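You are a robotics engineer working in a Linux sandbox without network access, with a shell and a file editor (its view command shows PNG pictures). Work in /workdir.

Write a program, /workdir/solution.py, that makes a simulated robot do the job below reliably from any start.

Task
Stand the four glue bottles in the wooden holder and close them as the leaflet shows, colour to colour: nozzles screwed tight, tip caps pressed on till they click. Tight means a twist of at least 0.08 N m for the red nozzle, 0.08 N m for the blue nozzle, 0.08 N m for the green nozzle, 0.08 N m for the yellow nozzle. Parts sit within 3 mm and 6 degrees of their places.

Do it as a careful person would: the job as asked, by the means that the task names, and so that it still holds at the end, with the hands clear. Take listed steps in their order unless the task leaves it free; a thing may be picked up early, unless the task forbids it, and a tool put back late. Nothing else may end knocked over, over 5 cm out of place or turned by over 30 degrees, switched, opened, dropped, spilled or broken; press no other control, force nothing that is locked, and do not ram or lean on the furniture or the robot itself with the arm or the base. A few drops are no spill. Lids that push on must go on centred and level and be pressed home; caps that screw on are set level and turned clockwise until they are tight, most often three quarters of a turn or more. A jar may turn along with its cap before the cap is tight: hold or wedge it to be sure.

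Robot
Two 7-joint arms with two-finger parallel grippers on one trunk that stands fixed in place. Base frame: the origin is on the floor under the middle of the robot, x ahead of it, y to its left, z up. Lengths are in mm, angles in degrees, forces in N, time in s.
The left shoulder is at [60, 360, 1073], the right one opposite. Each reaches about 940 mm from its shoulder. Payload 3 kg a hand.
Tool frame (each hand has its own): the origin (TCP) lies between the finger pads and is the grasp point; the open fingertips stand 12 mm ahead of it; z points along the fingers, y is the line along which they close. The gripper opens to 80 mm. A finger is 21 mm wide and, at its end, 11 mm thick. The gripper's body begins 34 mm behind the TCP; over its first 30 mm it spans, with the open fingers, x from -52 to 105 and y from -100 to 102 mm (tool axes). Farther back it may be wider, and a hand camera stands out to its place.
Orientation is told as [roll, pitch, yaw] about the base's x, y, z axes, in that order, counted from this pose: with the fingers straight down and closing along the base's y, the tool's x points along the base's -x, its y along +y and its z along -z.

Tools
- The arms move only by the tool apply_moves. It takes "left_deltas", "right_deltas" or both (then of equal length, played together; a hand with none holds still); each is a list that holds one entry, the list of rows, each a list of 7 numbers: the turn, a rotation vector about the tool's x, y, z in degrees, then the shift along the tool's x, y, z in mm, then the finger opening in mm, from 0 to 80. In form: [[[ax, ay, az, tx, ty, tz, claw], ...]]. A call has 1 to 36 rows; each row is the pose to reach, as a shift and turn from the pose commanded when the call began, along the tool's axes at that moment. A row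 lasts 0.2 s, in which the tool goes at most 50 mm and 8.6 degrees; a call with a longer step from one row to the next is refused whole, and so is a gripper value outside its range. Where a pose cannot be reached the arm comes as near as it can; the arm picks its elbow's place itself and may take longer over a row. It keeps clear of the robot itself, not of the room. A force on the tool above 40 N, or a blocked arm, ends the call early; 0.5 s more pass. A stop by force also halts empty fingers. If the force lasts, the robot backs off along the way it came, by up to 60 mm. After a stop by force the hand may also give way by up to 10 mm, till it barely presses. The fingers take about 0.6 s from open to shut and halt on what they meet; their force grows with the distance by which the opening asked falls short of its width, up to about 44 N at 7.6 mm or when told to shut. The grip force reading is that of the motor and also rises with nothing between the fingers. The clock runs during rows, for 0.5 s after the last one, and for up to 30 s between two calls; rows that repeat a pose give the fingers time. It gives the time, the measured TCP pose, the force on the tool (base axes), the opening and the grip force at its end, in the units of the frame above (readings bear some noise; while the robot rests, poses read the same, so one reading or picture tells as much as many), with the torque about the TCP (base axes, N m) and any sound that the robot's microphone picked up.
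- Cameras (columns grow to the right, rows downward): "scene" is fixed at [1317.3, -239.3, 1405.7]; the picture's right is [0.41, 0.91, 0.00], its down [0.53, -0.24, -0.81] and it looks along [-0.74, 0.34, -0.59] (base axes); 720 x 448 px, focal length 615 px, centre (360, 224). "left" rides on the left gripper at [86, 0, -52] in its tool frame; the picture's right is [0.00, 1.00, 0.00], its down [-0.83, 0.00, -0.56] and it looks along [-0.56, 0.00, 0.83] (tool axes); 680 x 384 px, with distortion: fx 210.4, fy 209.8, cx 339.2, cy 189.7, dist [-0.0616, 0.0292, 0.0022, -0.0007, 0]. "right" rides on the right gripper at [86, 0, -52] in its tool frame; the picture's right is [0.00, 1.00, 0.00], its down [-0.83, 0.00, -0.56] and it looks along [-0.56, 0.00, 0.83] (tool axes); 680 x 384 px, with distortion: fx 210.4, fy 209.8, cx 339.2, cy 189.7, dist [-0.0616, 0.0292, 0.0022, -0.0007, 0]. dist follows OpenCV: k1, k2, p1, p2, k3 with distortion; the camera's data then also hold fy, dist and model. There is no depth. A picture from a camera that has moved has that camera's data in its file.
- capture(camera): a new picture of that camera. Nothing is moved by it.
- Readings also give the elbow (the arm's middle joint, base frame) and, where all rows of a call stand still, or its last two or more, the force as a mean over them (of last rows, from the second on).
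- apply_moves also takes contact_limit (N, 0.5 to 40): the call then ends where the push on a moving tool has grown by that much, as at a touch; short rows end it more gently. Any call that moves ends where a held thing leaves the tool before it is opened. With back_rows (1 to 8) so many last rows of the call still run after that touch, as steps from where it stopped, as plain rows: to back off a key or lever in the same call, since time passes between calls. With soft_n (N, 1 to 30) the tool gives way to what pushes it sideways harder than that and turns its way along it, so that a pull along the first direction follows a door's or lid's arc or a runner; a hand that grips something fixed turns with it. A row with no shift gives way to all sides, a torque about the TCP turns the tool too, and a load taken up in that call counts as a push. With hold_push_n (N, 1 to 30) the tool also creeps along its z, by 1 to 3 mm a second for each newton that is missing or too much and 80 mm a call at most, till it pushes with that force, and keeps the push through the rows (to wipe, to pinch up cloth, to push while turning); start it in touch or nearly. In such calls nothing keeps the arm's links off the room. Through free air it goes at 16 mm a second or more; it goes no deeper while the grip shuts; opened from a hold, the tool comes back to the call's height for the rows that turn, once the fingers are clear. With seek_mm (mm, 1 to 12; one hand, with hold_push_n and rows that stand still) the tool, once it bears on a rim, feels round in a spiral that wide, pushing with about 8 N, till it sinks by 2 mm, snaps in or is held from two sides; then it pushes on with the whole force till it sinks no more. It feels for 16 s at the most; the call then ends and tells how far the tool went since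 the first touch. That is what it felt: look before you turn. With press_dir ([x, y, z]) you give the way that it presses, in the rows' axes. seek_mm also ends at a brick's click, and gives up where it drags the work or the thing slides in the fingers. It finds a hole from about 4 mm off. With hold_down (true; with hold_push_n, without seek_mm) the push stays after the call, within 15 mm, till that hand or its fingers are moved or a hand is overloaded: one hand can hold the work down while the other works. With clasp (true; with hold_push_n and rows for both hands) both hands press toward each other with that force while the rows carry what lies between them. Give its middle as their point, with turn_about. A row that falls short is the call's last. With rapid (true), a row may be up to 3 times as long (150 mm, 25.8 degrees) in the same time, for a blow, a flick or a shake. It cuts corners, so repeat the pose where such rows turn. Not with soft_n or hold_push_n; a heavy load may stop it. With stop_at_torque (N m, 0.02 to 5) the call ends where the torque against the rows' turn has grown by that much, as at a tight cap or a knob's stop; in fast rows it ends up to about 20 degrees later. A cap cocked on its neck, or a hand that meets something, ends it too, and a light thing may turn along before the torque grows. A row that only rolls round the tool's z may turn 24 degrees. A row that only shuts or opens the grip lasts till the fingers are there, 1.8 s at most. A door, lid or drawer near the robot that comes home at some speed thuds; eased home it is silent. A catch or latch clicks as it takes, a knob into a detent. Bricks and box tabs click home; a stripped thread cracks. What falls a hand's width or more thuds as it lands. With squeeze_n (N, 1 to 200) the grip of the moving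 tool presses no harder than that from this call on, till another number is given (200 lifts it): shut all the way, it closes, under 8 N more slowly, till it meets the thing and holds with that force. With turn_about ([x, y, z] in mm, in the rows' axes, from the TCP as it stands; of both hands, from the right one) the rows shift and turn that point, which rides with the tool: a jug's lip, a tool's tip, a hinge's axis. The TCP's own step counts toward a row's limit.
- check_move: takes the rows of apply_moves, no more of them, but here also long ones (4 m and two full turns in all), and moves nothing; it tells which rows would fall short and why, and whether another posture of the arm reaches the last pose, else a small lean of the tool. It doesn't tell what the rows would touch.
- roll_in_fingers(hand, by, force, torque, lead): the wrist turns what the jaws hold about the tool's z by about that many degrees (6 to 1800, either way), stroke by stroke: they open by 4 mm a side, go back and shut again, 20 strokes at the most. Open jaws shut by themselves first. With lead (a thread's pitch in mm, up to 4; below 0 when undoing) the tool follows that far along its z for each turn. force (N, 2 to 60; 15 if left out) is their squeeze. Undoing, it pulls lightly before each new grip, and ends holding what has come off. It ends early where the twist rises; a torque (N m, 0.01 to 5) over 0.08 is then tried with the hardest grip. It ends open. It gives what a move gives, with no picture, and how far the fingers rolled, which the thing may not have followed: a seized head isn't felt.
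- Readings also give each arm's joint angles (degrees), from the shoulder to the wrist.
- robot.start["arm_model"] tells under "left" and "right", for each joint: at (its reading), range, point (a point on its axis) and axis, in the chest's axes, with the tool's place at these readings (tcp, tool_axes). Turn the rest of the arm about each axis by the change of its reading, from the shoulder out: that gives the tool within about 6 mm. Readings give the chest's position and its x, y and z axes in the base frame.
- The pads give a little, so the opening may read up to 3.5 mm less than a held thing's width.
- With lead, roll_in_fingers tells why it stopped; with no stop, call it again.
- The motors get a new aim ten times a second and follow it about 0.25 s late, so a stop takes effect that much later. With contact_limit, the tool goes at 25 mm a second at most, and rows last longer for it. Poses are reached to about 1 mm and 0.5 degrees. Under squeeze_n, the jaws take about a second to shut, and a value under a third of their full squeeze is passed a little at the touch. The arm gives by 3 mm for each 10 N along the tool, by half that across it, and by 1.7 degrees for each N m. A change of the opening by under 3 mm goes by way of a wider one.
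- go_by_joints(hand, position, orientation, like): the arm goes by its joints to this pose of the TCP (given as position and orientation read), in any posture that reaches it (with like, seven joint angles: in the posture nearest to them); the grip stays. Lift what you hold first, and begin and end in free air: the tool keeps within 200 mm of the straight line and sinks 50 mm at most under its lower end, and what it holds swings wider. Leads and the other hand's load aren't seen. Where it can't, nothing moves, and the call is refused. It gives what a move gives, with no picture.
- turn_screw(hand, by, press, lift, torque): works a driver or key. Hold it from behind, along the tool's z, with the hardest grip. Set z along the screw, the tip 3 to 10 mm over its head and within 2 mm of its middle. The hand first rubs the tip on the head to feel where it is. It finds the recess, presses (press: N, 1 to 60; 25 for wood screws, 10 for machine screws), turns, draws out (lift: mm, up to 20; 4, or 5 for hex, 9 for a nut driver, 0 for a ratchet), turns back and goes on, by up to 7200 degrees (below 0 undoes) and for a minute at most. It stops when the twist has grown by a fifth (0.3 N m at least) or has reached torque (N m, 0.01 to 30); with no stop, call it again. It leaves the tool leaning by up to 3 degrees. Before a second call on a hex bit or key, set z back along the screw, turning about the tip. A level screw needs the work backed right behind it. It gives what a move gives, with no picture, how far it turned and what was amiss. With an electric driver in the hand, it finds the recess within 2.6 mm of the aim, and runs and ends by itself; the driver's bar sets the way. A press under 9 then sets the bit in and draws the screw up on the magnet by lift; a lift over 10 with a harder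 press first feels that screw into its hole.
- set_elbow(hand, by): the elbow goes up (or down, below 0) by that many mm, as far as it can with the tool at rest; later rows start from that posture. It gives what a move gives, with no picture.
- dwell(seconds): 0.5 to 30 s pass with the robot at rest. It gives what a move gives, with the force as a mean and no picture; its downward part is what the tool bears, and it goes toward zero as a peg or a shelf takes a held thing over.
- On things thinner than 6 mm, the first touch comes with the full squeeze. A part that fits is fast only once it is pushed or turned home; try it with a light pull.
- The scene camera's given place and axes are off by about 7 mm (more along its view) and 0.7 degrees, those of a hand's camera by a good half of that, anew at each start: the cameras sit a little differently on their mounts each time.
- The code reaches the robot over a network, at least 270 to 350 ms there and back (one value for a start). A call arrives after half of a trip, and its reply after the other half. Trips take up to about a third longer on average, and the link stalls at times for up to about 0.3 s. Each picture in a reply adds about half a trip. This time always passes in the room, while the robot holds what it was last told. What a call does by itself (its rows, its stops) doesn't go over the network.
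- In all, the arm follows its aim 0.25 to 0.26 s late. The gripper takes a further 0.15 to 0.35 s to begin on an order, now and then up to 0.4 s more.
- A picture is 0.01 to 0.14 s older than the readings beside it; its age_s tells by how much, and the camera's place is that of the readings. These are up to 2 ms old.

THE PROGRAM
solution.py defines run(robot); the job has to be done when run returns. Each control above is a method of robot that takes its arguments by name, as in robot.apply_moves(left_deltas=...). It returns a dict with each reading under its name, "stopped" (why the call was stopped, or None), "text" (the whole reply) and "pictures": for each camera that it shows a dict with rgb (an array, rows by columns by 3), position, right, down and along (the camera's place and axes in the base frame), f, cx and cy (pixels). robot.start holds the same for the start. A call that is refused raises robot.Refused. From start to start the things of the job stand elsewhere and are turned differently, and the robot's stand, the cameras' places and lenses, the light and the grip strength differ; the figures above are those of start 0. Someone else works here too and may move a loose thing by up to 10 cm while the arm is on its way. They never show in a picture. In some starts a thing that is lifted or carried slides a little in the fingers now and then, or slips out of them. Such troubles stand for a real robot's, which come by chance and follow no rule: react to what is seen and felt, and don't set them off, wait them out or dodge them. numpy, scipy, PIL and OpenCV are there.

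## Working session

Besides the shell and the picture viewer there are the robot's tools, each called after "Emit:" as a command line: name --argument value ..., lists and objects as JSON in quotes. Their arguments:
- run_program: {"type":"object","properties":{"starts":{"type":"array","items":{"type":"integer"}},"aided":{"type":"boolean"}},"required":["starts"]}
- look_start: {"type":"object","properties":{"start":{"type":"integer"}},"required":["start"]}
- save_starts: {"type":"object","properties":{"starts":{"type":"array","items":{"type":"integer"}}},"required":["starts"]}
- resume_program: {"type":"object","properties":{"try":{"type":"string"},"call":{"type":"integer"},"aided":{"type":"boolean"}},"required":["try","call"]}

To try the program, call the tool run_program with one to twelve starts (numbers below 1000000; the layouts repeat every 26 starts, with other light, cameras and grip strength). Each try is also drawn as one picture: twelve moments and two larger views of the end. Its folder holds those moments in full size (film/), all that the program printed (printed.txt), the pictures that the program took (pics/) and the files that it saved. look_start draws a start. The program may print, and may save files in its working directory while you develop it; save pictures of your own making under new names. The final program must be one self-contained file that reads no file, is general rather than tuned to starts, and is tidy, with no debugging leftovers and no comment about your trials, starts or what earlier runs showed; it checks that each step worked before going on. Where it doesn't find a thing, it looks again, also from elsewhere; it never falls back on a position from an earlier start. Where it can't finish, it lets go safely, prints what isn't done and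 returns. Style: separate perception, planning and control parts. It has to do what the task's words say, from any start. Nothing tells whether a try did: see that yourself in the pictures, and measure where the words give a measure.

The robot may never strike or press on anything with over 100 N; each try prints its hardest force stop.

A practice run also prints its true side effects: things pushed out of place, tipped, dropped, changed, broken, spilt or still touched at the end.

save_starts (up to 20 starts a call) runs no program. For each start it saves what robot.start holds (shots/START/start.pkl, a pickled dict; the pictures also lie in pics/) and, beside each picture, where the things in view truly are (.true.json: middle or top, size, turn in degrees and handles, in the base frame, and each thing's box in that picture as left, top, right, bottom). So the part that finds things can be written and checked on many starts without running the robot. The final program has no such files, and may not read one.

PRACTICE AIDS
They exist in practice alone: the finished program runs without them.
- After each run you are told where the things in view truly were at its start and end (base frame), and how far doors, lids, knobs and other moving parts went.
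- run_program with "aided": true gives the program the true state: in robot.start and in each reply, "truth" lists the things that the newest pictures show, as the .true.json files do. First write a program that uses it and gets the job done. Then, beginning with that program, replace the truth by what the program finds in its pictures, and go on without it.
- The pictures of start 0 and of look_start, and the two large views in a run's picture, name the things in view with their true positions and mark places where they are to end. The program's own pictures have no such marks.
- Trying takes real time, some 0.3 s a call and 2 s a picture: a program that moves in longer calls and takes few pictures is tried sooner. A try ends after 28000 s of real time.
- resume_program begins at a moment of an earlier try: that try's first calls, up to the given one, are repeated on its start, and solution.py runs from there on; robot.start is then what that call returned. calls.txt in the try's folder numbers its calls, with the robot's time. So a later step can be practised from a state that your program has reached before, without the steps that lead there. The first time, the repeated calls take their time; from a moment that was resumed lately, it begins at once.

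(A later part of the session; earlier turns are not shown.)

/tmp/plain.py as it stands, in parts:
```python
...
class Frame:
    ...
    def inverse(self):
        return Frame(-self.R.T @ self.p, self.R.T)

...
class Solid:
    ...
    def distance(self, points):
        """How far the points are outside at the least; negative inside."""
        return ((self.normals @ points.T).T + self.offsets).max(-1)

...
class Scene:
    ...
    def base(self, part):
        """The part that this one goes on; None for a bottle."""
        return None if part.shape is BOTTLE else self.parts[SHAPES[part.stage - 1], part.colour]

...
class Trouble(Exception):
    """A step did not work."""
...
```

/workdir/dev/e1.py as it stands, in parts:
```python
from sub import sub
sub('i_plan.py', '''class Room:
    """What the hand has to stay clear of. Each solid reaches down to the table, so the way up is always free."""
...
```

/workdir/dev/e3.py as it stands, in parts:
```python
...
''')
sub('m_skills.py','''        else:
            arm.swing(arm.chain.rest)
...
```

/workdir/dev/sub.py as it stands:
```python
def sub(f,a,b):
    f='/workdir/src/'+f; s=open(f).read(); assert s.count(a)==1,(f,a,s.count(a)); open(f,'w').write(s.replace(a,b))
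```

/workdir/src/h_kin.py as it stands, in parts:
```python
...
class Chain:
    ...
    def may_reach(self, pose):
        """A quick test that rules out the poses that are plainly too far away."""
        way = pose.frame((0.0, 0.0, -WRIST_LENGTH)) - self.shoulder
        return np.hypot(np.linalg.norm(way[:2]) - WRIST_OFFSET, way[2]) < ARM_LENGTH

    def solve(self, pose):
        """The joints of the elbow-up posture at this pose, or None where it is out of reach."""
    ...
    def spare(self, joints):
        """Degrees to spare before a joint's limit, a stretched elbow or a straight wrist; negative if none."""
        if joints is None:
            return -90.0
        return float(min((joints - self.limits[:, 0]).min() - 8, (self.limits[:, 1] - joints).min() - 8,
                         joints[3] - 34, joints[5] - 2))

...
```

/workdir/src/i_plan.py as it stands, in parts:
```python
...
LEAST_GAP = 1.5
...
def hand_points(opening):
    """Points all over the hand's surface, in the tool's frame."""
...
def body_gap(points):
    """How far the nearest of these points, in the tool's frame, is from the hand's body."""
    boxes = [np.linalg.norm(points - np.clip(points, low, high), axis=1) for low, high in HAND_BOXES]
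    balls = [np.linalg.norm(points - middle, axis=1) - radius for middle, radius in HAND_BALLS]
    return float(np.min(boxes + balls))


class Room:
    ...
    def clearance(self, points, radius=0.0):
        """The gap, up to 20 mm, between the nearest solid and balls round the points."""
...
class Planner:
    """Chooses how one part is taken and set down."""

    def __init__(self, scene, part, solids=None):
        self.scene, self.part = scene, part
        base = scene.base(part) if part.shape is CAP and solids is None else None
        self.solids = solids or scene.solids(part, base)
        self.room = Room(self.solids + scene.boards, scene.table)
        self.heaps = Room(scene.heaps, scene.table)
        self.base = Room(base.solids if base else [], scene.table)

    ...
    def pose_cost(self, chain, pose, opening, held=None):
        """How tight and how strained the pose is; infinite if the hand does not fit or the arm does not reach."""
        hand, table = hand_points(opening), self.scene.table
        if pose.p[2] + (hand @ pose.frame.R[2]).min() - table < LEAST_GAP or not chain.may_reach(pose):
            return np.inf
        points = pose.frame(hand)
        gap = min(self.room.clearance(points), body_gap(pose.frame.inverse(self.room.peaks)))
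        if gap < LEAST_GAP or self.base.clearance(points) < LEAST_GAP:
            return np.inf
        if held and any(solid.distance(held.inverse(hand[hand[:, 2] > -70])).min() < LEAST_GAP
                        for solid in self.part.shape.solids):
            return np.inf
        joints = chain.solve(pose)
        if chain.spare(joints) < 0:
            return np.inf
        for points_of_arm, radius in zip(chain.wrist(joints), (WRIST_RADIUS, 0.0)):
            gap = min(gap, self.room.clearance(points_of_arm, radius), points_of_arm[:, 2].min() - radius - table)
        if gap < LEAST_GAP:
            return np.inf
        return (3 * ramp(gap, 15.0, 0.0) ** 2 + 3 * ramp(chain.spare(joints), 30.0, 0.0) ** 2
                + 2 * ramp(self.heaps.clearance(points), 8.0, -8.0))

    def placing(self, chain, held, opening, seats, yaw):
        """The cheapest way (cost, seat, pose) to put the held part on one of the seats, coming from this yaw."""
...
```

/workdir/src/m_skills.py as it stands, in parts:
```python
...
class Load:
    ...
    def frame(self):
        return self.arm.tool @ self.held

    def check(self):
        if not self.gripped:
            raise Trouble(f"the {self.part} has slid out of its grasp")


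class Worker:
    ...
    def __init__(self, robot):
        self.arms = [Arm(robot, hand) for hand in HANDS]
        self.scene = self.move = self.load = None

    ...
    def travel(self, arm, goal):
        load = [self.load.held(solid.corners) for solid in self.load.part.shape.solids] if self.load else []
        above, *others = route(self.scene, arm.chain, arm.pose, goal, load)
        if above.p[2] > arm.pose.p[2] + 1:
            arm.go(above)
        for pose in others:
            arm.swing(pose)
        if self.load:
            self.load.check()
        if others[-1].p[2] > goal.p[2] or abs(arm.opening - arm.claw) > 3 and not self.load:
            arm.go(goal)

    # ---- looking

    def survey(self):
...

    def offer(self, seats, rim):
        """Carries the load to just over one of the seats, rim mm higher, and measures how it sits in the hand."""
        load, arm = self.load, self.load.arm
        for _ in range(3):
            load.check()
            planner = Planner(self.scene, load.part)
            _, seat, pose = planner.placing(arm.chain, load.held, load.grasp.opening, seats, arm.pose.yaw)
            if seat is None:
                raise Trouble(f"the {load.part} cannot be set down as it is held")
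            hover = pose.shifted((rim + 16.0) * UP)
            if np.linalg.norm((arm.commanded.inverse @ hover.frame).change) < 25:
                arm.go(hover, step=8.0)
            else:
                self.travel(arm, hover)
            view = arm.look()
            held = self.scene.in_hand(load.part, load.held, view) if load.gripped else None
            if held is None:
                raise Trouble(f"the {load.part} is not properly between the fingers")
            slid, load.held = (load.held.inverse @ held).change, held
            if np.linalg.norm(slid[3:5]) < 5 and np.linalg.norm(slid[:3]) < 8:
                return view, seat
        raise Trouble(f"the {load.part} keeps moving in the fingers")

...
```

```bash
cd /workdir && cat src/g_room.py src/k_arm.py src/z_job.py
```

```text
# ======================================================================================================================
# Perception: whatever else stands on the table
# ======================================================================================================================

BOARD_HEIGHT = 400.0


def textured_points(views):
    """Points in space, from features that two pictures show alike."""
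    sift, found = cv2.SIFT_create(1500, contrastThreshold=0.02), []
    for view in views:
        grey = cv2.cvtColor(view.rgb, cv2.COLOR_RGB2GRAY)
        keys, descriptors = sift.detectAndCompute(grey, view.open_mask)
        if len(keys) > 1:
            found.append((view.camera.p, view.rays([key.pt for key in keys]), descriptors))
    points = [np.zeros((0, 3))]
    for (eye, rays, descriptors), (other_eye, other_rays, other_descriptors) in itertools.combinations(found, 2):
        pairs = np.array([(best.queryIdx, best.trainIdx) for best, second
                          in cv2.BFMatcher().knnMatch(descriptors, other_descriptors, k=2)
                          if best.distance < 0.8 * second.distance], int).reshape(-1, 2)
        a, b = rays[pairs[:, 0]], other_rays[pairs[:, 1]]
        across = np.cross(a, b)
        sine = np.linalg.norm(across, axis=1) + 1e-9
        reach, other_reach = ((np.cross(other_eye - eye, ray) * across).sum(1) / sine ** 2 for ray in (b, a))
        gap = np.abs(across @ (other_eye - eye)) / sine
        good = (sine > 0.15) & (np.minimum(reach, other_reach) > 60) & (gap < 0.003 * (reach + other_reach))
        points.append((eye + reach[:, None] * a)[good])
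    return np.vstack(points)


def standing_boards(points, table):
    """Solids under the flat, upright or leaning things that many of the points lie on, such as the leaflet."""
    chance, boards = np.random.default_rng(0), []
    points = points[(points[:, 2] > table + 20) & (points[:, 2] < table + BOARD_HEIGHT)]
    while len(points) >= 40:
        corners = points[chance.integers(len(points), size=(600, 3))]
        normals = unit(np.cross(corners[:, 1] - corners[:, 0], corners[:, 2] - corners[:, 0]))
        near = np.abs(normals @ points.T - (normals * corners[:, 0]).sum(1)[:, None]) < 4.0
        near = near[(near.sum(1) * (np.abs(normals[:, 2]) < 0.8) * normals.any(1)).argmax()]
        if near.sum() < 40:
            break
        middle = points[near].mean(0)
        normal = np.linalg.svd(points[near] - middle, full_matrices=False)[2][2]
        along = unit(np.cross(normal, UP))
        slope = np.cross(along, normal)
        ends = np.percentile((points[near] - middle) @ along, (1, 99)) + (-120.0, 120.0)
        levels = (table, table + BOARD_HEIGHT)
        board = Solid.around([middle + end * along + (level - middle[2]) / slope[2] * slope + side * normal
                              for end in ends for level in levels for side in (-3.0, 3.0)]).down_to(table)
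        if np.ptp(np.percentile(points[near] @ along, (10, 90))) > 1.5 * BOTTLE.size[0]:
            boards.append(board)
            near |= board.distance(points) < 15
        points = points[~near]
    return boards


def low_heaps(points, table):
    """Solids round the clusters of points that lie a little over the table."""
    points = points[(points[:, 2] > table + 7) & (points[:, 2] < table + 40)]
    count, labels = connected_components(cdist(points, points) < 30)
    heaps = []
    for cluster in (points[labels == label] for label in range(count)):
        if len(cluster) >= 4 and np.ptp(cluster, axis=0).max() > 15:
            top = (cluster[:, None] + circle(14.0, 8)).reshape(-1, 3) * (1, 1, 0) + (np.median(cluster[:, 2]) + 3) * UP
            heaps.append(Solid.around(np.vstack([top, top * (1, 1, 0) + table * UP])))
    return heaps


# ======================================================================================================================
# Perception: what is known of the whole scene
# ======================================================================================================================

CLEARLY_SEEN = 0.55
SURELY_SEEN = 0.75


class Scene:
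    """The holder, the twelve parts and the things that only have to be kept clear of."""

    def __init__(self, holder, views):
        self.holder, self.table = holder, holder.table
        self.parts = {(shape, colour): Part(shape, colour) for shape in SHAPES for colour in holder.order}
        self.boards, self.heaps = [], []
        for part in self.parts.values():
            self.find(part, views, holder.frame.p, 480.0)
        self.standing_room = [part.frame.p for part in self.parts.values() if part.frame]
        points = textured_points(views)
        self.unexplained = points[np.linalg.norm(points - holder.frame.p, axis=1) < 700]
        self.map_surroundings()

    def map_surroundings(self):
        """Makes boards and heaps of the points in space that belong to none of the known things."""
        for solid in self.solids():
            self.unexplained = self.unexplained[solid.distance(self.unexplained) > 12]
        points = self.unexplained
        self.boards = standing_boards(points, self.table)
        for board in self.boards:
            points = points[board.distance(points) > 15]
        self.heaps = low_heaps(points, self.table)

    def solids(self, *without):
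        """The holder and the parts whose places are known."""
        parts = [part for part in self.parts.values() if part not in without]
        return self.holder.solids + [solid for part in parts for solid in part.solids]

    @property
    def known_table(self):
        """A solid over the part of the table that things have been seen to stand on."""
        places = [*self.standing_room, *self.holder.solids[1].corners, *(heap.corners.mean(0) for heap in self.heaps)]
        return Solid.around([(x, y, self.table + z) for x, y, _ in places for z in (-BOARD_HEIGHT, BOARD_HEIGHT)])

    def on_table(self, seat):
        return seat.p[2] < self.table + 1

    def base(self, part):
        """The part that this one goes on; None for a bottle."""
        return None if part.shape is BOTTLE else self.parts[SHAPES[part.stage - 1], part.colour]

    def seat(self, part, heights):
        """The part's frame at one of the heights RIM, SET or HOME over what it goes on."""
        under = self.base(part).frame if self.base(part) else self.holder.pocket(part.colour)
        return Frame.upright(*under((0.0, 0.0, heights[part.shape])), under.yaw)

    def home(self, part):
        """The part's frame when the job is done."""
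        height = sum(HOME[shape] for shape in SHAPES[:part.stage + 1])
        return self.holder.pocket(part.colour).shifted(height * UP)

    def refit(self, part, frame, views, shift, rise=0.0, lean=0.0):
        """Fits the part to the views; shift and rise (mm) and lean (degrees) are how far it may be from the frame."""
        spread = (shift, shift, rise, lean, lean, 2 * shift * (part.shape is BOTTLE or frame.lean > 5))
        pivot = Frame.upright(*frame(part.shape.middle))
        return fit_model(part, frame, views, spread, self.solids(part), (6.0, 4.0, 2.5, 1.5), pivot)

    def masks(self, part, views):
        """For each view, the pixels that do not show some other known thing of the part's colour."""
        painted = [other.frame(other.shape.middles[other.shape.paint]) for other in self.parts.values()
                   if other is not part and other.colour == part.colour and other.frame]
        return {view: view.without(view.open_mask, [self.holder.mark(part.colour), *painted]) for view in views}

    def best_pose(self, part, views, near, radius, fallen=False):
        """Searches the views for the part round a place. Gives how clearly it shows, and its frame or None.

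        It is taken to stand on the table; if it may have fallen, also to lie there or to have landed on the holder.
        """
        anyhow = [resting(part.shape, turn(*how), self.table + height)
                  for how in (("x", 0), *FALLEN[part.shape]) for height in (0.0, HOLDER_SIZE[2])]
        best, masks = (CLEARLY_SEEN, None), self.masks(part, views)
        for rests, play in [(anyhow[:1], 0.0)] + fallen * [(anyhow, 6.0)]:
            for frame, score in search(part, rests, masks, self.solids(part) + self.boards, near, radius):
                if score > 0.2 and best[0] < SURELY_SEEN:
                    either_way = play and part.shape is not BOTTLE
                    for guess in (frame, frame @ part.shape.end_for_end) if either_way else (frame,):
                        fit = self.refit(part, guess, views, 4.0, play, 2 * play)
                        best = max(best, (fit.agreement + 0.25 * score - 0.01 * play, fit.frame), key=FIRST)
        return best

    def find(self, part, views, near, radius, fallen=False):
        """Notes where the part is, if the views show it clearly round this place."""
        _, frame = self.best_pose(part, views, near, radius, fallen)
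        part.frame = frame or part.frame
        return frame is not None

    def find_on_seat(self, part, views):
        """Whether a part whose place is not known sits where it belongs."""
        if self.base(part) is None or self.base(part).done:
            part.frame = self.seat(part, SET)
            part.placed = self.is_seated(part, views) and (part.shape is CAP or self.looks_like(part, views) > 0.2)
            part.frame = part.frame if part.placed else None
        return part.placed

    def is_seated(self, part, views):
        """Measures a part on its seat, and tells whether it is there."""
        outlined = self.measure_stack(part, views)
        return self.covers_spout(part, views) if part.shape is CAP else outlined

    def covers_spout(self, cap, views):
        """Whether the nozzle's white spout is hidden under the cap's colour."""
        nozzle = self.base(cap)
        spout = nozzle.frame(np.outer(np.linspace(20.0, 30.0, 11), UP))
        shown = [(view, spout[view.shows(spout, self.solids(cap, nozzle))]) for view in views]
        colour = np.concatenate([sample(view.colour[cap.colour], view.project(points)) for view, points in shown])
        return len(colour) > 3 and colour.mean() > 0.5

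    def looks_like(self, part, views):
        return likeness(part, part.frame.p[None], part.frame.R[None], self.masks(part, views), self.solids(part))[0]

    def confirm(self, part, view):
        """Whether the part is about where it was. If it has not moved, the old and the new measure count alike."""
        fit = self.refit(part, part.frame, [view], 4.0)
        if fit.agreement > 0.45:
            change = (part.frame.inverse @ fit.frame).change
            part.frame = part.frame @ Frame.step(change / 2) if np.linalg.norm(change[:3]) < 2.5 else fit.frame
        return fit.agreement > 0.45

    def measure_seat(self, part, view):
        """Where the part is to be set, measured afresh in the view; None if what it goes on does not show there."""
        if self.base(part):
            return self.seat(part, SET) if self.measure_stack(self.base(part), [view]) else None
        parts = [solid for other in self.parts.values() for solid in other.solids]
        fit = fit_model(self.holder, self.holder.frame, [view], (0.7, 0.7, 0, 0, 0, 0.2), parts, (2.5, 1.5))
        return Holder(fit.frame, self.holder.order).pocket(part.colour) if fit.agreement > 0.3 else None

    def measure_stack(self, part, views):
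        """Measures a part on its seat together with those under it. Tells whether it is there."""
        base = self.base(part)
        if base:
            proud = self.proud(part)
            self.measure_stack(base, views)
            part.frame = self.seat(part, HOME).shifted(proud * UP)
        fit = self.refit(part, part.frame, views, 0.5 if base else 1.2, 3.0 if base else 0.0)
        if fit.agreement > 0.4:
            part.frame = fit.frame
        return fit.agreement > 0.4

    def proud(self, part):
        """How far the part stands over its home."""
        return float(part.frame.p[2] - self.seat(part, HOME).p[2])

    def follow_moved(self, views, measured):
        """Looks for the loose parts, besides the one just measured, that the views show to be gone."""
        for part in self.parts.values():
            if part.frame and not part.placed and part is not measured:
                points, solids = part.frame(part.shape.template[0][:70]), self.solids(part)
                showing = [view for view in views if np.linalg.norm(part.frame.p - view.camera.p) < 330
                           and view.shows(points, solids).mean() > 0.7]
                faded = showing and self.looks_like(part, showing) < 0.1
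                if (faded or len(showing) > 1) and self.refit(part, part.frame, showing, 1.0).agreement < 0.4:
                    found = self.find(part, views, part.frame.p, 160.0, fallen=len(views) > 1)
                    if faded and not found:
                        part.forget()

    def check_stacks(self, views):
        """Forgets the places of a bottle and the parts on it if the views show that it has left its pocket."""
        for colour in self.holder.order:
            stack = [self.parts[shape, colour] for shape in SHAPES if self.parts[shape, colour].placed]
            fit = self.refit(stack[0], stack[0].frame, views, 1.2) if stack else None
            if fit and fit.sought > 150 and fit.agreement < 0.3:
                for part in stack:
                    part.forget()

    def in_hand(self, part, held, view):
        """The part's frame in the tool's, measured in the view; None if it does not show between the fingers.

        One picture tells little of the distance, so the part is first taken to have only slid downward, if at all.
        """
        pivot, large = Frame.upright(*view.tool.p, HandPose.nearest(view.tool).yaw), part.shape is BOTTLE
        slid = [(0, 0, -drop, 0, 0, 0) for drop in (0, 5, 10)], (0, 0.5, 3, 0.3 * large, 3 * large, 0.5 * large)
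        swung = [(ahead, 0, -drop, 0, pitch, 0) for ahead in (0, -7, 7) for drop in (0, 7, -5, 14)
                 for pitch in (0, -15, 15, -30, 30)], (3, 0.5, 3, 0.3, 5, 0.5)
        for (changes, spread), least in ((slid, 0.44 if large else 0.35), (swung, 0.55)):
            best = (least, None)
            for change in changes:
                guess = pivot @ Frame.step(change) @ pivot.inverse @ view.tool @ held
                fit = fit_model(part, guess, [view], spread, (), (6.0, 4.0, 2.5, 1.5), pivot)
                best = max(best, (fit.agreement - 0.01 * abs(change[2]), fit.frame), key=FIRST)
                if best[0] > 0.65:
                    break
            if best[1]:
                return view.tool.inverse @ best[1]
        return None


# ======================================================================================================================
# Control: moving one arm
# ======================================================================================================================

MOST_ROWS = 36


class Trouble(Exception):
    """A step did not work."""


class Refusal(Trouble):
    """The robot would not begin a move."""


class Arm:
    """One arm. It keeps track of the commanded pose, from which the robot counts each call's rows."""

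    def __init__(self, robot, hand):
        self.robot, self.hand, self.reply = robot, hand, robot.start
        chest = Frame(np.array(robot.start["chest position"], float), np.array(robot.start["chest axes"], float).T)
        self.chain = Chain(robot.start["arm_model"][hand], chest)
        self.mount = Mount(robot.start["pictures"][hand], self.tool)
        self.first_view = View(robot.start["pictures"][hand], self.mount, self.tool, self.opening)
        self.commanded = self.tool
        self.claw = float(np.clip(round(self.opening), 0, 80))
        self.sounds = ""

    def read(self, name):
        return np.array(self.reply[f"{self.hand}_{name}"], float)

    @property
    def tool(self):
        return Frame(self.read("position"), turn("xyz", self.read("orientation")) @ TOOL_DOWN)

    @property
    def opening(self):
        return float(self.read("opening"))

    @property
    def pose(self):
        return self.chain.wound(HandPose.nearest(self.commanded), self.read("joint angles")[6])

    def call(self, tool, **arguments):
        """Calls one of the robot's tools that move, and keeps its readings and what was heard."""
        try:
            self.reply = tool(**arguments)
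        except self.robot.Refused as refusal:
            raise Refusal(f"the robot refused a move of the {self.hand} hand ({refusal})") from refusal
        self.sounds += f"{self.reply.get('heard') or ''} "

    def play(self, frames, **options):
        """Runs through these tool frames, one a row. Gives the reason if the robot stopped early."""
        for first in range(0, len(frames), MOST_ROWS):
            batch = frames[first:first + MOST_ROWS]
            changes = [(self.commanded.inverse @ frame).change for frame in batch]
            rows = [[*map(float, change[3:]), *map(float, change[:3]), float(self.claw)] for change in changes]
            self.call(self.robot.apply_moves, **{f"{self.hand}_deltas": [rows]}, **options)
            if self.reply["stopped"]:
                self.commanded = self.tool
                return self.reply["stopped"]
            self.commanded = batch[-1]
        return None

    def glide(self, *goals, step=40.0, **options):
        """Moves along straight legs through the poses, slowing down at the end of the last."""
        frames, here = [], self.pose
        for number, goal in enumerate(goals, 1):
            goal = self.chain.wound(goal)
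            rows = max(np.linalg.norm(goal.p - here.p) / step,
                       np.hypot(goal.yaw - here.yaw, goal.tilt - here.tilt) / 8.0, 1e-3)
            shares = np.arange(1, np.ceil(rows) + 1) / np.ceil(rows)
            if number == len(goals) and step > 10 and rows > 0.2:
                shares = np.r_[shares[:-1], 1 - np.array([0.4, 0.1, 0.0]) / np.ceil(rows)]
            frames += [here.towards(goal, share).frame for share in shares]
            here = goal
        return self.play(frames, **options)

    def go(self, *goals, **options):
        """A move through free air, which has to arrive."""
        self.glide(*goals, **options)
        self.check_arrival(goals[-1].frame)

    def check_arrival(self, frame):
        miss = (self.tool.inverse @ frame).change
        if self.reply["stopped"] or np.linalg.norm(miss[:3]) > 8 or np.linalg.norm(miss[3:]) > 3:
            self.commanded = self.tool
            raise Trouble(f"the {self.hand} hand did not arrive ({self.reply['stopped'] or 'out of reach'})")

    def swing(self, goal):
        """A long move by the joints, which ends with the elbow up."""
        joints = self.chain.solve(goal)
        if joints is None:
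            self.go(goal)
        else:
            self.go_by_joints(goal.frame, joints, 2)

    def go_by_joints(self, frame, joints, halvings):
        """Where the robot refuses the move, it is made in halves, and in the end in a straight leg."""
        orientation = Rotation.from_matrix(frame.R @ TOOL_DOWN).as_euler("xyz", degrees=True)
        try:
            self.call(self.robot.go_by_joints, hand=self.hand, position=frame.p.tolist(),
                      orientation=orientation.tolist(), like=joints.tolist())
            self.commanded = frame
            self.check_arrival(frame)
        except Refusal:
            if not halvings:
                self.go(HandPose.nearest(frame))
                return
            middle = (self.read("joint angles") + joints) / 2
            self.go_by_joints(self.chain.forward(middle)[0], middle, halvings - 1)
            self.go_by_joints(frame, joints, halvings - 1)

    def settle(self, pose, tolerance):
        """Goes to the pose, and comes down to it afresh while the hand reads too far to one side."""
        self.go(pose, step=8.0)
        for _ in range(4):
            if np.linalg.norm((self.tool.p - pose.p)[:2]) < tolerance:
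                break
            self.go(pose.shifted(2.5 * UP), pose, step=1.3)

    def lower(self, z, step, force):
        """Goes straight down to this height or to a touch. Tells whether it was stopped."""
        return bool(self.glide(self.pose.at_height(z), step=step, contact_limit=force))

    def rise(self, by, step=15.0):
        self.go(self.pose.shifted(by * UP), step=step)

    def jaws(self, opening, **options):
        """Opens or shuts the fingers and waits until they are still."""
        self.claw = opening
        self.play([self.commanded], **options)
        if opening and abs(self.opening - opening) > 3:
            self.wait()

    def wait(self):
        self.play([self.commanded] * 3)

    def roll(self, degrees, **options):
        """Turns what is between the fingers, stroke by stroke. Gives the reason why it stopped."""
        self.call(self.robot.roll_in_fingers, hand=self.hand, by=degrees, **options)
        self.commanded, self.claw = self.tool, float(np.clip(round(self.opening), 0, 80))
        return self.reply["stopped"] or ""

    def look(self):
        picture = self.robot.capture(camera=self.hand)["pictures"][self.hand]
        return View(picture, self.mount, self.tool, self.opening)


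# ======================================================================================================================
# The job
# ======================================================================================================================

MOST_STEPS = 120
# A step may also fail in its sums, as with a picture that shows next to nothing.
FAILURES = (Trouble, ValueError, RuntimeError, cv2.error)


def work_through(worker, agenda):
    for skill, part in itertools.islice(iter(agenda.next_step, None), MOST_STEPS):
        try:
            getattr(worker, skill)(part)
        except FAILURES as trouble:
            print(f"Setback: {trouble}.")
            part.setbacks += 1
            worker.recover()


def run(robot):
    worker = Worker(robot)
    try:
        worker.survey()
        agenda = Agenda(worker.scene, worker.arms)
        work_through(worker, agenda)
        worker.inspect()
        work_through(worker, agenda)
    except FAILURES as trouble:
        print(f"Stopped: {trouble}.")
    finally:
        worker.draw_back()
    left = [str(part) for part in worker.scene.parts.values() if not part.done] if worker.scene else ["everything"]
    print(f"Not done: {', '.join(left)}." if left else "All four bottles stand closed in the holder.")
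```

```bash
cd /workdir && cat src/a_base.py src/h_kin.py; cat dev/build.sh dev/x_log.py dev/sum.sh dev/brief.sh
```

```text
"""Stands four glue bottles in their holder, screws on the nozzles and presses on the tip caps.

The file has five parts: sizes and geometry, perception, planning, control, and the job that joins them.
Lengths are in mm, angles in degrees, forces in N.
"""
import itertools
from contextlib import suppress
from dataclasses import dataclass, field, replace
from functools import cached_property, lru_cache
from operator import itemgetter

import cv2
import numpy as np
from scipy.sparse.csgraph import connected_components
from scipy.spatial import ConvexHull
from scipy.spatial.distance import cdist
from scipy.spatial.transform import Rotation

# ======================================================================================================================
# Sizes and geometry
# ======================================================================================================================

HANDS = ("left", "right")
COLOURS = ("red", "blue", "green", "yellow")

# The holder's frame lies on the table under its middle: x along the pockets, the colour marks on the -y rail.
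HOLDER_SIZE = np.array([254.4, 85.0, 37.8])
HOLDER_PLATE = np.array([302.0, 85.0, 8.0])
POCKET_SIZE = np.array([32.4, 59.4])
POCKET_X = 64.0 * (np.arange(4) - 1.5)
MARK_Y = (-41.2, -31.2)

FINGERTIP = 12.0
UP = np.array([0.0, 0.0, 1.0])
TOOL_DOWN = np.diag([-1.0, 1.0, -1.0])
FIRST = itemgetter(0)


def turn(axis, degrees):
    return Rotation.from_euler(axis, degrees, degrees=True).as_matrix()


def wrap(angle, period=360.0):
    return (angle + period / 2) % period - period / 2


def heading(vector):
    return float(np.degrees(np.arctan2(vector[1], vector[0])))


def unit(vectors):
    return vectors / np.maximum(np.linalg.norm(vectors, axis=-1, keepdims=True), 1e-9)


def circle(radius, count):
    angles = np.linspace(0, 2 * np.pi, count, endpoint=False)
    return radius * np.c_[np.cos(angles), np.sin(angles), np.zeros(count)]


def ramp(values, zero, one):
    return np.clip((values - zero) / (one - zero), 0.0, 1.0)


@dataclass(frozen=True, eq=False)
class Frame:
    """A place and a set of axes."""
    p: np.ndarray
    R: np.ndarray

    @staticmethod
    def upright(x, y, z, yaw=0.0):
        return Frame(np.array([x, y, z], float), turn("z", yaw))

    @staticmethod
    def step(change):
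        """The frame of a shift (three numbers) and a rotation vector (three more)."""
        return Frame(np.array(change[:3], float), cv2.Rodrigues(np.radians(np.array(change[3:6], float)))[0])

    def __matmul__(self, other):
        return Frame(self.p + self.R @ other.p, self.R @ other.R)

    def __call__(self, points):
        return np.asarray(points, float) @ self.R.T + self.p

    @property
    def inverse(self):
        return Frame(-self.R.T @ self.p, self.R.T)

    @property
    def change(self):
        return np.r_[self.p, Rotation.from_matrix(self.R).as_rotvec(degrees=True)]

    @property
    def yaw(self):
        return heading(self.R[:, 0])

    @property
    def lean(self):
        """The angle between the frame's z and the vertical."""
        return float(np.degrees(np.arccos(np.clip(self.R[2, 2], -1.0, 1.0))))

    def shifted(self, by):
        return Frame(self.p + by, self.R)


@dataclass(frozen=True, eq=False)
class HandPose:
    """A tool pose with a level closing line: yaw about the vertical, then tilt about the closing line."""
    p: np.ndarray
    yaw: float
    tilt: float = 0.0

    @cached_property
    def frame(self):
        return Frame(np.asarray(self.p, float), turn("z", self.yaw) @ TOOL_DOWN @ turn("y", self.tilt))

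    @staticmethod
    def nearest(frame):
        yaw = heading(frame.R[:, 1]) - 90.0
        rest = (turn("z", yaw) @ TOOL_DOWN).T @ frame.R
        return HandPose(frame.p, yaw, float(np.degrees(np.arctan2(rest[0, 2], rest[2, 2]))))

    def shifted(self, by):
        return HandPose(self.p + by, self.yaw, self.tilt)

    def at_height(self, z):
        return self.shifted((z - self.p[2]) * UP)

    def towards(self, other, share):
        return HandPose(self.p + share * (other.p - self.p), self.yaw + share * (other.yaw - self.yaw),
                        self.tilt + share * (other.tilt - self.tilt))


@dataclass(frozen=True, eq=False)
class Solid:
    """A convex body: its corners, and the outward normals and offsets of its faces."""
    corners: np.ndarray
    normals: np.ndarray
    offsets: np.ndarray

    @staticmethod
    def around(corners):
        planes = np.unique(ConvexHull(corners).equations.round(3), axis=0)
        return Solid(np.array(corners, float), planes[:, :3], planes[:, 3])

    @staticmethod
    def box(low, high):
        return Solid.around(list(itertools.product(*zip(low, high))))

    def at(self, frame):
        normals = self.normals @ frame.R.T
        return Solid(frame(self.corners), normals, self.offsets - normals @ frame.p)

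    def down_to(self, level):
        """The solid together with all that lies under it."""
        return Solid.around(np.vstack([self.corners, self.corners * (1, 1, 0) + level * UP]))

    def distance(self, points):
        """How far the points are outside at the least; negative inside."""
        return ((self.normals @ points.T).T + self.offsets).max(-1)

    def hides(self, points, eye, margin):
        """Whether the solid, grown by the margin, holds each point or stands between it and the eye."""
        outside = points @ self.normals.T + self.offsets - margin
        rate = (eye - points) @ self.normals.T
        crossing = -outside / np.where(np.abs(rate) < 1e-9, 1e-9, rate)
        return (np.where(rate <= -1e-9, crossing, 0.0).max(1, initial=0.0)
                < np.where(rate > -1e-9, crossing, 1.0).min(1, initial=1.0))


def finger_solids(opening):
    """Convex pieces of the two fingers in the tool's frame."""
    sections = [(FINGERTIP, 9.0, 0.0, 11.0), (-6.0, 9.5, 0.0, 15.0), (-20.0, 10.5, 6.0, 23.0), (-36.0, 10.5, 0.0, 26.5)]
    rings = [np.array([(x, opening / 2 + y, z) for x in (-half, half) for y in (inner, outer)])
             for z, half, inner, outer in sections]
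    return [Solid.around(np.vstack(pair) * (1, side, 1)) for pair in zip(rings, rings[1:]) for side in (-1, 1)]

# ======================================================================================================================
# Planning: what an arm can reach
# ======================================================================================================================

WRIST_RADIUS = 54.0
WRIST_LENGTH = 207.0
WRIST_OFFSET = 88.0
ARM_LENGTH = 725.0


class Chain:
    """An arm's kinematics, from the model that the robot gives."""

    def __init__(self, model, chest):
        self.zero = np.array(model["at"], float)
        self.limits = np.array(model["range"], float)
        self.points = chest(model["point"])
        self.axes = unit(np.array(model["axis"], float) @ chest.R.T)
        self.tool = chest @ Frame(np.array(model["tcp"], float),
                                  Rotation.from_matrix(np.array(model["tool_axes"], float).T).as_matrix())
        self.shoulder = self.points[0]
        self.sense = float(np.sign(self.shoulder[1] - chest.p[1]))

    def forward(self, joints):
        """The tool's frame, and a point on each joint's axis with the axis."""
        p, R, axes, points = np.zeros(3), np.eye(3), [], []
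        for axis, point, angle in zip(self.axes, self.points, np.radians(joints - self.zero)):
            axes.append(R @ axis)
            points.append(p + R @ point)
            R = R @ cv2.Rodrigues(axis * angle)[0]
            p = points[-1] - R @ point
        return Frame(p, R) @ self.tool, np.array(points), np.array(axes)

    def azimuth(self, point):
        return heading(point - self.shoulder)

    def wound(self, pose, wrist=None):
        """The same pose, its yaw counted as the last joint would wind to it (or has wound, at that angle)."""
        middle = self.azimuth(pose.p) + self.sense * (self.limits[6].mean() if wrist is None else wrist)
        return HandPose(pose.p, middle + wrap(pose.yaw - middle), pose.tilt)

    def may_reach(self, pose):
        """A quick test that rules out the poses that are plainly too far away."""
        way = pose.frame((0.0, 0.0, -WRIST_LENGTH)) - self.shoulder
        return np.hypot(np.linalg.norm(way[:2]) - WRIST_OFFSET, way[2]) < ARM_LENGTH

    def solve(self, pose):
        """The joints of the elbow-up posture at this pose, or None where it is out of reach."""
        if not self.may_reach(pose):
            return None
        azimuth = self.azimuth(pose.frame((0.0, 0.0, -WRIST_LENGTH)))
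        joints = np.array([-self.sense * azimuth, 25.0, 0.0, 105.0, 0.0, 50.0,
                           self.sense * (self.wound(pose).yaw - azimuth)])
        scale, goal = np.array([1, 1, 1, 5, 5, 5.0]), pose.frame
        for _ in range(25):
            tool, points, axes = self.forward(joints)
            error = np.r_[goal.p - tool.p, np.degrees(cv2.Rodrigues(goal.R @ tool.R.T)[0].ravel())] * scale
            if np.linalg.norm(error) < 0.5:
                return joints
            jacobian = np.vstack([np.radians(np.cross(axes, tool.p - points)).T, axes.T])
            jacobian = np.delete(jacobian * scale[:, None], 2, axis=1)
            step = np.linalg.solve(jacobian.T @ jacobian + 0.05 * np.eye(6), jacobian.T @ error)
            joints = joints + np.insert(step * min(1.0, 25 / np.abs(step).max()), 2, 0.0)
        return None

    def spare(self, joints):
        """Degrees to spare before a joint's limit, a stretched elbow or a straight wrist; negative if none."""
        if joints is None:
            return -90.0
        return float(min((joints - self.limits[:, 0]).min() - 8, (self.limits[:, 1] - joints).min() - 8,
                         joints[3] - 34, joints[5] - 2))

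    def ease(self, pose):
        return self.spare(self.solve(pose))

    def wrist(self, joints):
        """The middles of balls of WRIST_RADIUS that hold the wrist and the forearm, and the rim of the wrist's end."""
        tool, points, _ = self.forward(joints)
        bulge = unit(np.cross(points[5] - tool.p, tool.R[:, 2]))
        forearm = np.linspace(points[5], points[3], 6)[1:4]
        end = Frame(points[5] + 133.0 * bulge, np.c_[tool.R[:, 2], np.cross(bulge, tool.R[:, 2]), bulge])
        return (np.vstack([points[5] + np.outer((-15, 30, 75), bulge), forearm, forearm[0] + 60 * bulge]),
                end(circle(48.0, 20)))

    def nearest_easy(self, pose):
        """The pose, drawn towards the shoulder as far as it takes to be within easy reach."""
        inward = unit((self.shoulder - pose.p) * (1, 1, 0))
        for distance in range(0, 240, 20):
            if self.ease(pose.shifted(distance * inward)) > 12:
                return pose.shifted(distance * inward)
        return None

    @property
    def aloft(self):
        """A height at which the hand is clear of whatever may stand on a table."""
        return float(self.shoulder[2] + 110.0)

    @property
    def rest(self):
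        """High in front of the own shoulder, out of the other arm's way."""
        return HandPose(self.shoulder + (250.0, 0.0, 330.0), 0.0)


# Wrist angle, tilt, height over the table, and offset of the hand from the spot, along its view and along the holder.
SURVEY = ((80, 15, 230, 0, -70), (35, -12, 175, -50, 40), (-10, 20, 270, -30, 0), (-85, 0, 200, -20, 80),
          (-130, 25, 175, 30, 0), (-170, 5, 220, -20, -70))


def survey_poses(chain, holder):
    """Hand poses from which the holder and the table round it are seen from all sides."""
    for wrist, tilt, height, ahead, along in SURVEY:
        yaw = chain.azimuth(holder.frame.p) + chain.sense * wrist
        spot = holder.frame((along, 0.0, height)) + turn("z", yaw)[:, 0] * ahead
        pose = chain.nearest_easy(HandPose(spot, yaw, tilt))
        if pose:
            yield pose

#!/bin/bash
cd /workdir; cat src/*.py "$@" > solution.py; python3 -c "import ast;ast.parse(open('/workdir/solution.py').read())"


import pickle as _pk, time as _tm, traceback as _tb, json as _js
np.set_printoptions(precision=1, suppress=True, linewidth=200)
_ST = {"w": None, "n": 0, "pics": [], "setbacks": 0, "t": 0}
_MAX_SETBACKS = 12
def _f(x):
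    if isinstance(x, Frame): return f"F{x.p}y{x.yaw:.0f}l{x.lean:.1f}"
    if isinstance(x, HandPose): return f"H{x.p}y{x.yaw:.0f}t{x.tilt:.1f}"
    if isinstance(x, Fit): return f"fit {_f(x.frame)} a{x.agreement:.2f} n{sum(t.sought for t in x.traces)}"
    if isinstance(x, Grasp): return f"G{_f(x.pose)}w{x.width:.0f}"
    if isinstance(x, Arm): return x.hand
    if isinstance(x, Move): return f"M {x.cost:.1f} {_f(x.arm)} {_f(x.grasp)} seat {_f(x.seats[0]) if x.seats else None}"
    if isinstance(x, View): return "view"
    if isinstance(x, Drag): return "drag"
    if isinstance(x, float): return f"{x:.2f}" if abs(x) < 1.3 else f"{x:.1f}"
    if isinstance(x, (tuple, list)): return "(" + ",".join(map(_f, x[:4])) + ")"
    return str(x)
def _log(*a):
    with open("log.txt", "a") as f: f.write(f"#{_ST['n']} " + " ".join(map(str, a)) + "\n")
def _true(part):
    for t in _ST.get("truth") or []:
        if t["name"].replace("-labelled glue", "") == str(part):
            return f"TRUE {t['centre'][0]:.0f} {t['centre'][1]:.0f} {t['foot_top_z'][0]:.0f} y{t['yaw']:.0f} t{t['tilt']}"
    return ""
def _wrap(cls, name, post=None, pre=False):
    fn = getattr(cls, name, None)
    if fn is None: return
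    def w(self, *a, **k):
        if pre: _log(">", name, *[_f(x) for x in a if not isinstance(x, list)], f"t={_ST['t']}")
        t = _tm.process_time()
        r = fn(self, *a, **k)
        if not pre: _log("  ", name, *[_f(x) for x in a if not isinstance(x, (View, list))], "->", _f(r), post(self, a, r) if post else "", f"[{_tm.process_time()-t:.1f}s]" if _tm.process_time()-t > 1 else "")
        return r
    setattr(cls, name, w)
_arm = lambda s, a, r: f"| {s.tool.p} F{s.read('force')} op{s.opening} gf{s.read('grip_force')} {s.reply.get('heard') or ''} {(s.reply['stopped'] or '')[:110 if 'roll' in s.reply['text'] else 17]}"
for _n in ("lower", "jaws", "roll", "settle"): _wrap(Arm, _n, _arm)
for _n in ("assemble", "seek", "recover", "put_down", "lower_to_table", "screw_tight", "press_from_above", "set_on", "grip", "move_aside", "inspect", "drag"): _wrap(Worker, _n, pre=True)
for _n in ("refit", "find", "best_pose", "find_on_seat", "is_seated"): _wrap(Scene, _n, lambda s, a, r: _true(a[0]))
_wrap(Scene, "measure_seat")
_wrap(Scene, "in_hand", lambda s, a, r: (f"world {_f(a[2].tool @ r)} " if r else "") + _true(a[0]))
_wrap(Planner, "dragging", lambda s, a, r: f"{r.arm.hand} {_f(r.pose)} {r.shift}" if r else "")
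_take = Worker.take
def _take2(self, part, aside):
    try: return _take(self, part, aside)
    finally: _log("   took", part, _f(self.move) if self.move else None)
Worker.take = _take2
_look = Arm.look
def _look2(self):
    v = _look(self)
    w = _ST["w"]
    _ST["pics"].append(dict(n=_ST["n"], hand=self.hand, tool=(v.tool.p, v.tool.R), opening=v.opening, error=self.mount.error.change, given=(self.mount.given.p, self.mount.given.R),
        holder=(w.scene.holder.frame.p, w.scene.holder.frame.yaw, w.scene.holder.order) if w.scene else None,
        parts={str(p): (p.frame.p, p.frame.R, p.placed) for p in w.scene.parts.values() if p.frame} if w.scene else None,
        load=(str(w.load.part), w.load.held.p, w.load.held.R) if w.load else None, truth=_ST.get("truth")))
    _pk.dump(_ST["pics"], open("looks.pkl", "wb"))
    _log("   look", self.hand, v.tool.p, "q", self.read("joint angles").round())
    return v
Arm.look = _look2
_init = Worker.__init__
def _init2(self, robot):
    _init(self, robot); _ST["w"] = self
Worker.__init__ = _init2
class _Spy:
    def __init__(s, r): s._r = r; s.start = r.start; s.Refused = r.Refused
    def __getattr__(s, n):
        fn = getattr(s._r, n)
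        def w(**k):
            try: r = fn(**k)
            except s.Refused as e:
                _log("   !! REFUSED", n, str(k)[:200], e); raise
            _ST["n"] += 1; _ST["t"] = r.get("time_s", _ST["t"])
            if n == "capture": _ST["truth"] = r.get("truth")
            elif n == "roll_in_fingers": _log("   roll text:", {x: r[x] for x in r if not x.startswith(("left", "right", "chest", "text", "pictures", "truth"))})
            elif r.get("stopped") and ("contact_limit" not in k or "changed by as much" not in r["stopped"]) or r.get("heard"): _log("   !!", n, "t", r["time_s"], r.get("heard"), r["stopped"])
            return r
        return w
_run = run
_print = print
class _Abort(BaseException): pass
def print(*a):
    _log("PRINT", *a); _print(*a)
    if str(a[0]).startswith(("Setback", "Stopped")):
        import sys as _sys
        if not isinstance(_sys.exc_info()[1], Trouble): _log(_tb.format_exc()); _print("NUMERIC FAILURE")
        _ST["setbacks"] += 1
        if _ST["setbacks"] >= _MAX_SETBACKS: raise _Abort()
def run(robot):
    try: _run(_Spy(robot))
    except _Abort: _print("aborted")
    except Exception:
        _log(_tb.format_exc()); _print(_tb.format_exc()[-600:])
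#!/bin/bash
for d in /workdir/runs/$1_start*; do f=$d/log.txt; echo "${d##*start} snaps $(grep -c '!!.* snap' $f) rolls $(grep 'roll text' $f | grep -o "rolled[a-z_]*': [0-9]*" | cut -d' ' -f2 | tr '\n' ' ')refused $(grep -c REFUSED $f) pressabove $(grep -c '> press_from' $f) finds $(grep -c ' find ' $f) aside $(grep -c '> move_aside' $f) seeks $(grep -c '> seek' $f) thud $(grep -c thud $f) crack $(grep -c crack $f) other $(grep '!!' $f | grep -v 'snap\|REFUSED\|twist\|thud' | wc -l)"; done
#!/bin/bash
/workdir/dev/show.sh "$1" ${2:-27} ${3:-99999} ${4:-170} | grep -v "1.00 -> fit\|refit\| find \|> recover\|> set_on\|-> (0.55,None).*t90 *$"
```

```bash
cd /workdir/dev && python3 - <<'EOF'
from sub import sub
sub('i_plan.py', '''    def __init__(self, scene, part, solids=None):
        self.scene, self.part = scene, part
''', '''    def __init__(self, scene, part, solids=None, least_gap=LEAST_GAP):
        self.scene, self.part, self.least_gap = scene, part, least_gap
''')
sub('i_plan.py', '''        hand, table = hand_points(opening), self.scene.table
        if pose.p[2] + (hand @ pose.frame.R[2]).min() - table < LEAST_GAP or not chain.may_reach(pose):
            return np.inf
        points = pose.frame(hand)
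        gap = min(self.room.clearance(points), body_gap(pose.frame.inverse(self.room.peaks)))
        if gap < LEAST_GAP or self.base.clearance(points) < LEAST_GAP:
            return np.inf
        if held and any(solid.distance(held.inverse(hand[hand[:, 2] > -70])).min() < LEAST_GAP
                        for solid in self.part.shape.solids):
            return np.inf
        joints = chain.solve(pose)
        if chain.spare(joints) < 0:
            return np.inf
''', '''        hand, table, least = hand_points(opening), self.scene.table, self.least_gap
        if pose.p[2] + (hand @ pose.frame.R[2]).min() - table < least or not chain.may_reach(pose):
            return np.inf
        points = pose.frame(hand)
        gap = min(self.room.clearance(points), body_gap(pose.frame.inverse(self.room.peaks)))
        if gap < least or self.base.clearance(points) < least:
            return np.inf
        if held and any(solid.distance(held.inverse(hand[hand[:, 2] > -70])).min() < least
                        for solid in self.part.shape.solids):
            return np.inf
        joints = chain.solve(pose)
        if chain.spare(joints) < least - LEAST_GAP:
            return np.inf
''')
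sub('i_plan.py', '''        if gap < LEAST_GAP:
            return np.inf
        return (3 * ramp''', '''        if gap < least:
            return np.inf
        return (3 * ramp''')
sub('m_skills.py', '''            load.check()
            planner = Planner(self.scene, load.part)
            _, seat, pose = planner.placing(arm.chain, load.held, load.grasp.opening, seats, arm.pose.yaw)
            if seat is None:
                raise Trouble(f"the {load.part} cannot be set down as it is held")
            hover''', '''            load.check()
            seat, pose = self.choose_seat(seats)
            hover''')
sub('m_skills.py', '''    def offer(self, seats, rim):
''', '''    def choose_seat(self, seats):
        """A seat for the load and the hand's pose there. A hold that is a little off the plan may fit more tightly."""
        load, arm = self.load, self.load.arm
        for least_gap in (LEAST_GAP, 0.0):
            planner = Planner(self.scene, load.part, least_gap=least_gap)
            _, seat, pose = planner.placing(arm.chain, load.held, load.grasp.opening, seats, arm.pose.yaw)
            if seat:
                return seat, pose
        raise Trouble(f"the {load.part} cannot be set down as it is held")

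    def offer(self, seats, rim):
''')
EOF
cd /workdir && dev/build.sh dev/x_log.py && awk 'length>120' src/*.py; cat dev/load.py dev/replay.py; ls shots | head -60; ls runs | tail -15
```

```text
import sys,glob,json,pickle,types,os,time,re
import numpy as np, cv2
sys.path.insert(0,'/workdir/dev')
from mont import mont
np.set_printoptions(precision=2,suppress=True,linewidth=200)
os.system('cat /workdir/src/*.py > /tmp/sol.py')
sys.path.insert(0,'/tmp')
from sol import *
import sol
HAND_CAMERA = Frame(np.array([86.4, 0.0, -52.2]), turn("y", -34.2) @ turn("z", 90.0))
def pic(path):
    j=json.load(open(path[:-4]+'.json')); j['rgb']=cv2.imread(path)[...,::-1].copy(); return j
def pic_tool(p):
    axes=np.array([p["right"],p["down"],p["along"]],float).T
    return Frame(np.array(p['position'],float),Rotation.from_matrix(axes).as_matrix())@HAND_CAMERA.inverse
def truth(s):
    T={}
    for c in ['scene','left','right']:
        for t in json.load(open(f'/workdir/shots/{s%26}/pics/000_{c}.true.json'))['things']: T[t['name']]=t
    return T
def start(s): return pickle.load(open(f'/workdir/shots/{s%26}/start.pkl','rb'))
def start_views(s):
    d=start(s)['pictures']
    return [View(d[c],Mount(d[c],pic_tool(d[c])),pic_tool(d[c]),80) for c in HANDS]
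def run_views(d,mounts=None,opening=80):
    V=[]; mounts=mounts or {}
    D=[np.array(m.split(),float) for m in re.findall(r'cam \[([^\]]*)\]',open(f'/workdir/runs/{d}/printed.txt').read())]
    for f in sorted(glob.glob(f'/workdir/runs/{d}/pics/*.png')):
        c=f[:-4].split('_')[-1]
        if c=='scene': continue
        p=pic(f); tool=pic_tool(p)
        if c not in mounts: mounts[c]=Mount(p,tool)
        name=os.path.basename(f)[:-4]
        if D and not name.startswith('000'): tool=tool@Frame.step(-D.pop(0))
        v=View(p,mounts[c],tool,opening); v.name=name; v.hand=c; V.append(v)
    return V,mounts
def calibrated(d):
    V,M=run_views(d)
    fn=f'/tmp/cal_{d}.pkl'
    if os.path.exists(fn):
        hp,hy,order,E=pickle.load(open(fn,'rb'))
        for c in E: M[c].error=Frame.step(E[c])
        return V,M,Holder(Frame.upright(*hp,hy),order)
    holder=calibrate(V)
    pickle.dump((holder.frame.p,holder.frame.yaw,holder.order,{c:M[c].error.change for c in M}),open(fn,'wb'))
    return V,M,holder
def parts_of(T):
    P=[]
    for n,t in T.items():
        for k,S in (('labelled',BOTTLE),('nozzle',NOZZLE),('tip cap',CAP)):
            if k in n: P.append(Part(S,n.replace('-',' ').split()[0],Frame.upright(*t['centre'][:2],t['foot_top_z'][0],t['yaw'])))
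    return P
def crop(view,part,frame=None,size=60,out=300,trace=None,gain=1.3):
    frame=frame or part.frame
    uv=view.project(frame(part.shape.seams)); c=(uv.min(0)+uv.max(0))/2; size=max(np.ptp(uv,axis=0).max()*1.25,20)
    s=out/size; A=np.array([[s,0,out/2-s*c[0]],[0,s,out/2-s*c[1]]])
    im=cv2.warpAffine(np.clip(view.rgb[...,::-1]*gain,0,255).astype(np.uint8),A,(out,out),flags=cv2.INTER_CUBIC)
    e=part.edges(frame.inverse(view.camera.p))
    for p in view.project(frame(e.points))*s+A[:,2]: cv2.circle(im,tuple(int(x*8) for x in p),8,(255,0,255),-1,cv2.LINE_AA,3)
    if trace is not None:
        for p in trace.found*s+A[:,2]: cv2.circle(im,tuple(int(x*8) for x in p),6,(255,255,0),-1,cv2.LINE_AA,3)
    return im
from load import *
def looks(run):
    LL=pickle.load(open(f'/workdir/runs/{run}/looks.pkl','rb'))
    F=sorted((f for f in glob.glob(f'/workdir/runs/{run}/pics/*.png') if not os.path.basename(f).startswith('000')),key=lambda f:int(os.path.basename(f).split('_')[0]))
    for L,f in zip(LL,F): L['file']=f; assert L['hand'] in f
    return LL
def look_view(run,L,mount=None):
    f=L['file']
    p=pic(f); tool=Frame(*L['tool'])
    if mount is None:
        mount=Mount(p,tool); mount.given=Frame(*L['given']); mount.error=Frame.step(L['error'])
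    v=View(p,mount,tool,L['opening']); v.name=L['n']; v.hand=L['hand']; v.truth=L['truth']; return v
def survey_views(run):
    LL=[L for L in looks(run) if L['holder'] is None]; M={}; V=[]
    for L in LL:
        v=look_view(run,L,M.get(L['hand'])); M[L['hand']]=v.mount; V.append(v)
    first=[]
    for c in HANDS:
        p=pic(f'/workdir/runs/{run}/pics/000_{c}.png'); first.append(View(p,M[c],Frame(np.array(p['position'],float),Rotation.from_matrix(np.array([p['right'],p['down'],p['along']]).T).as_matrix())@M[c].given.inverse,80))
    return first+V
def scene_at(run,L):
    S=Scene.__new__(Scene); hp,hy,order=L['holder']; S.holder=H=Holder(Frame.upright(*hp,hy),order); S.table=H.table
    S.parts={(sh,c):Part(sh,c) for sh in SHAPES for c in order}
    for p in S.parts.values():
        if str(p) in L['parts']: a,R,p.placed=L['parts'][str(p)]; p.frame=Frame(a,R); p.done=p.placed
    S.boards=[Solid.around(H.frame([(u,250+z*.6+w,z) for u in (-330,700) for z in (0,400) for w in (0,6)])).down_to(740)]
    S.heaps=[Solid.box((240,-170,0),(300,210,18)).at(H.frame)]
    S.standing_room=[a for a,R,pl in [l for l in looks(run) if l['parts']][0]['parts'].values()]
    return S
class FakeRobot:
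    def __init__(s,n): s.start=start(n)
def full_scene_at(run,n):
    """scene as believed at the look with call number n, with real boards and heaps; and fake arms"""
    L=[l for l in looks(run) if l['n']<=n][-1]; S=scene_at(run,L); fn=f'/tmp/sur_{run}.pkl'
    if not os.path.exists(fn):
        V=survey_views(run); S0=Scene(calibrate(V),V); pickle.dump(([b.corners for b in S0.boards],[b.corners for b in S0.heaps]),open(fn,'wb'))
    S.boards,S.heaps=([Solid.around(c) for c in x] for x in pickle.load(open(fn,'rb')))
    return S,[Arm(FakeRobot(int(run.split('start')[1])),h) for h in HANDS]
0
1
10
1001
1002
1003
1004
1005
1006
1007
1008
1009
1010
1011
1012
1013
1014
1015
1016
1017
1018
1019
11
12
13
14
15
16
17
18
19
2
20
21
22
23
24
25
3
4
5
6
7
72
8
9
032_start64
032_start65
032_start66
032_start67
033_start58
034_start68
034_start69
034_start70
034_start71
034_start72
034_start73
034_start74
034_start75
034_start76
034_start77
```

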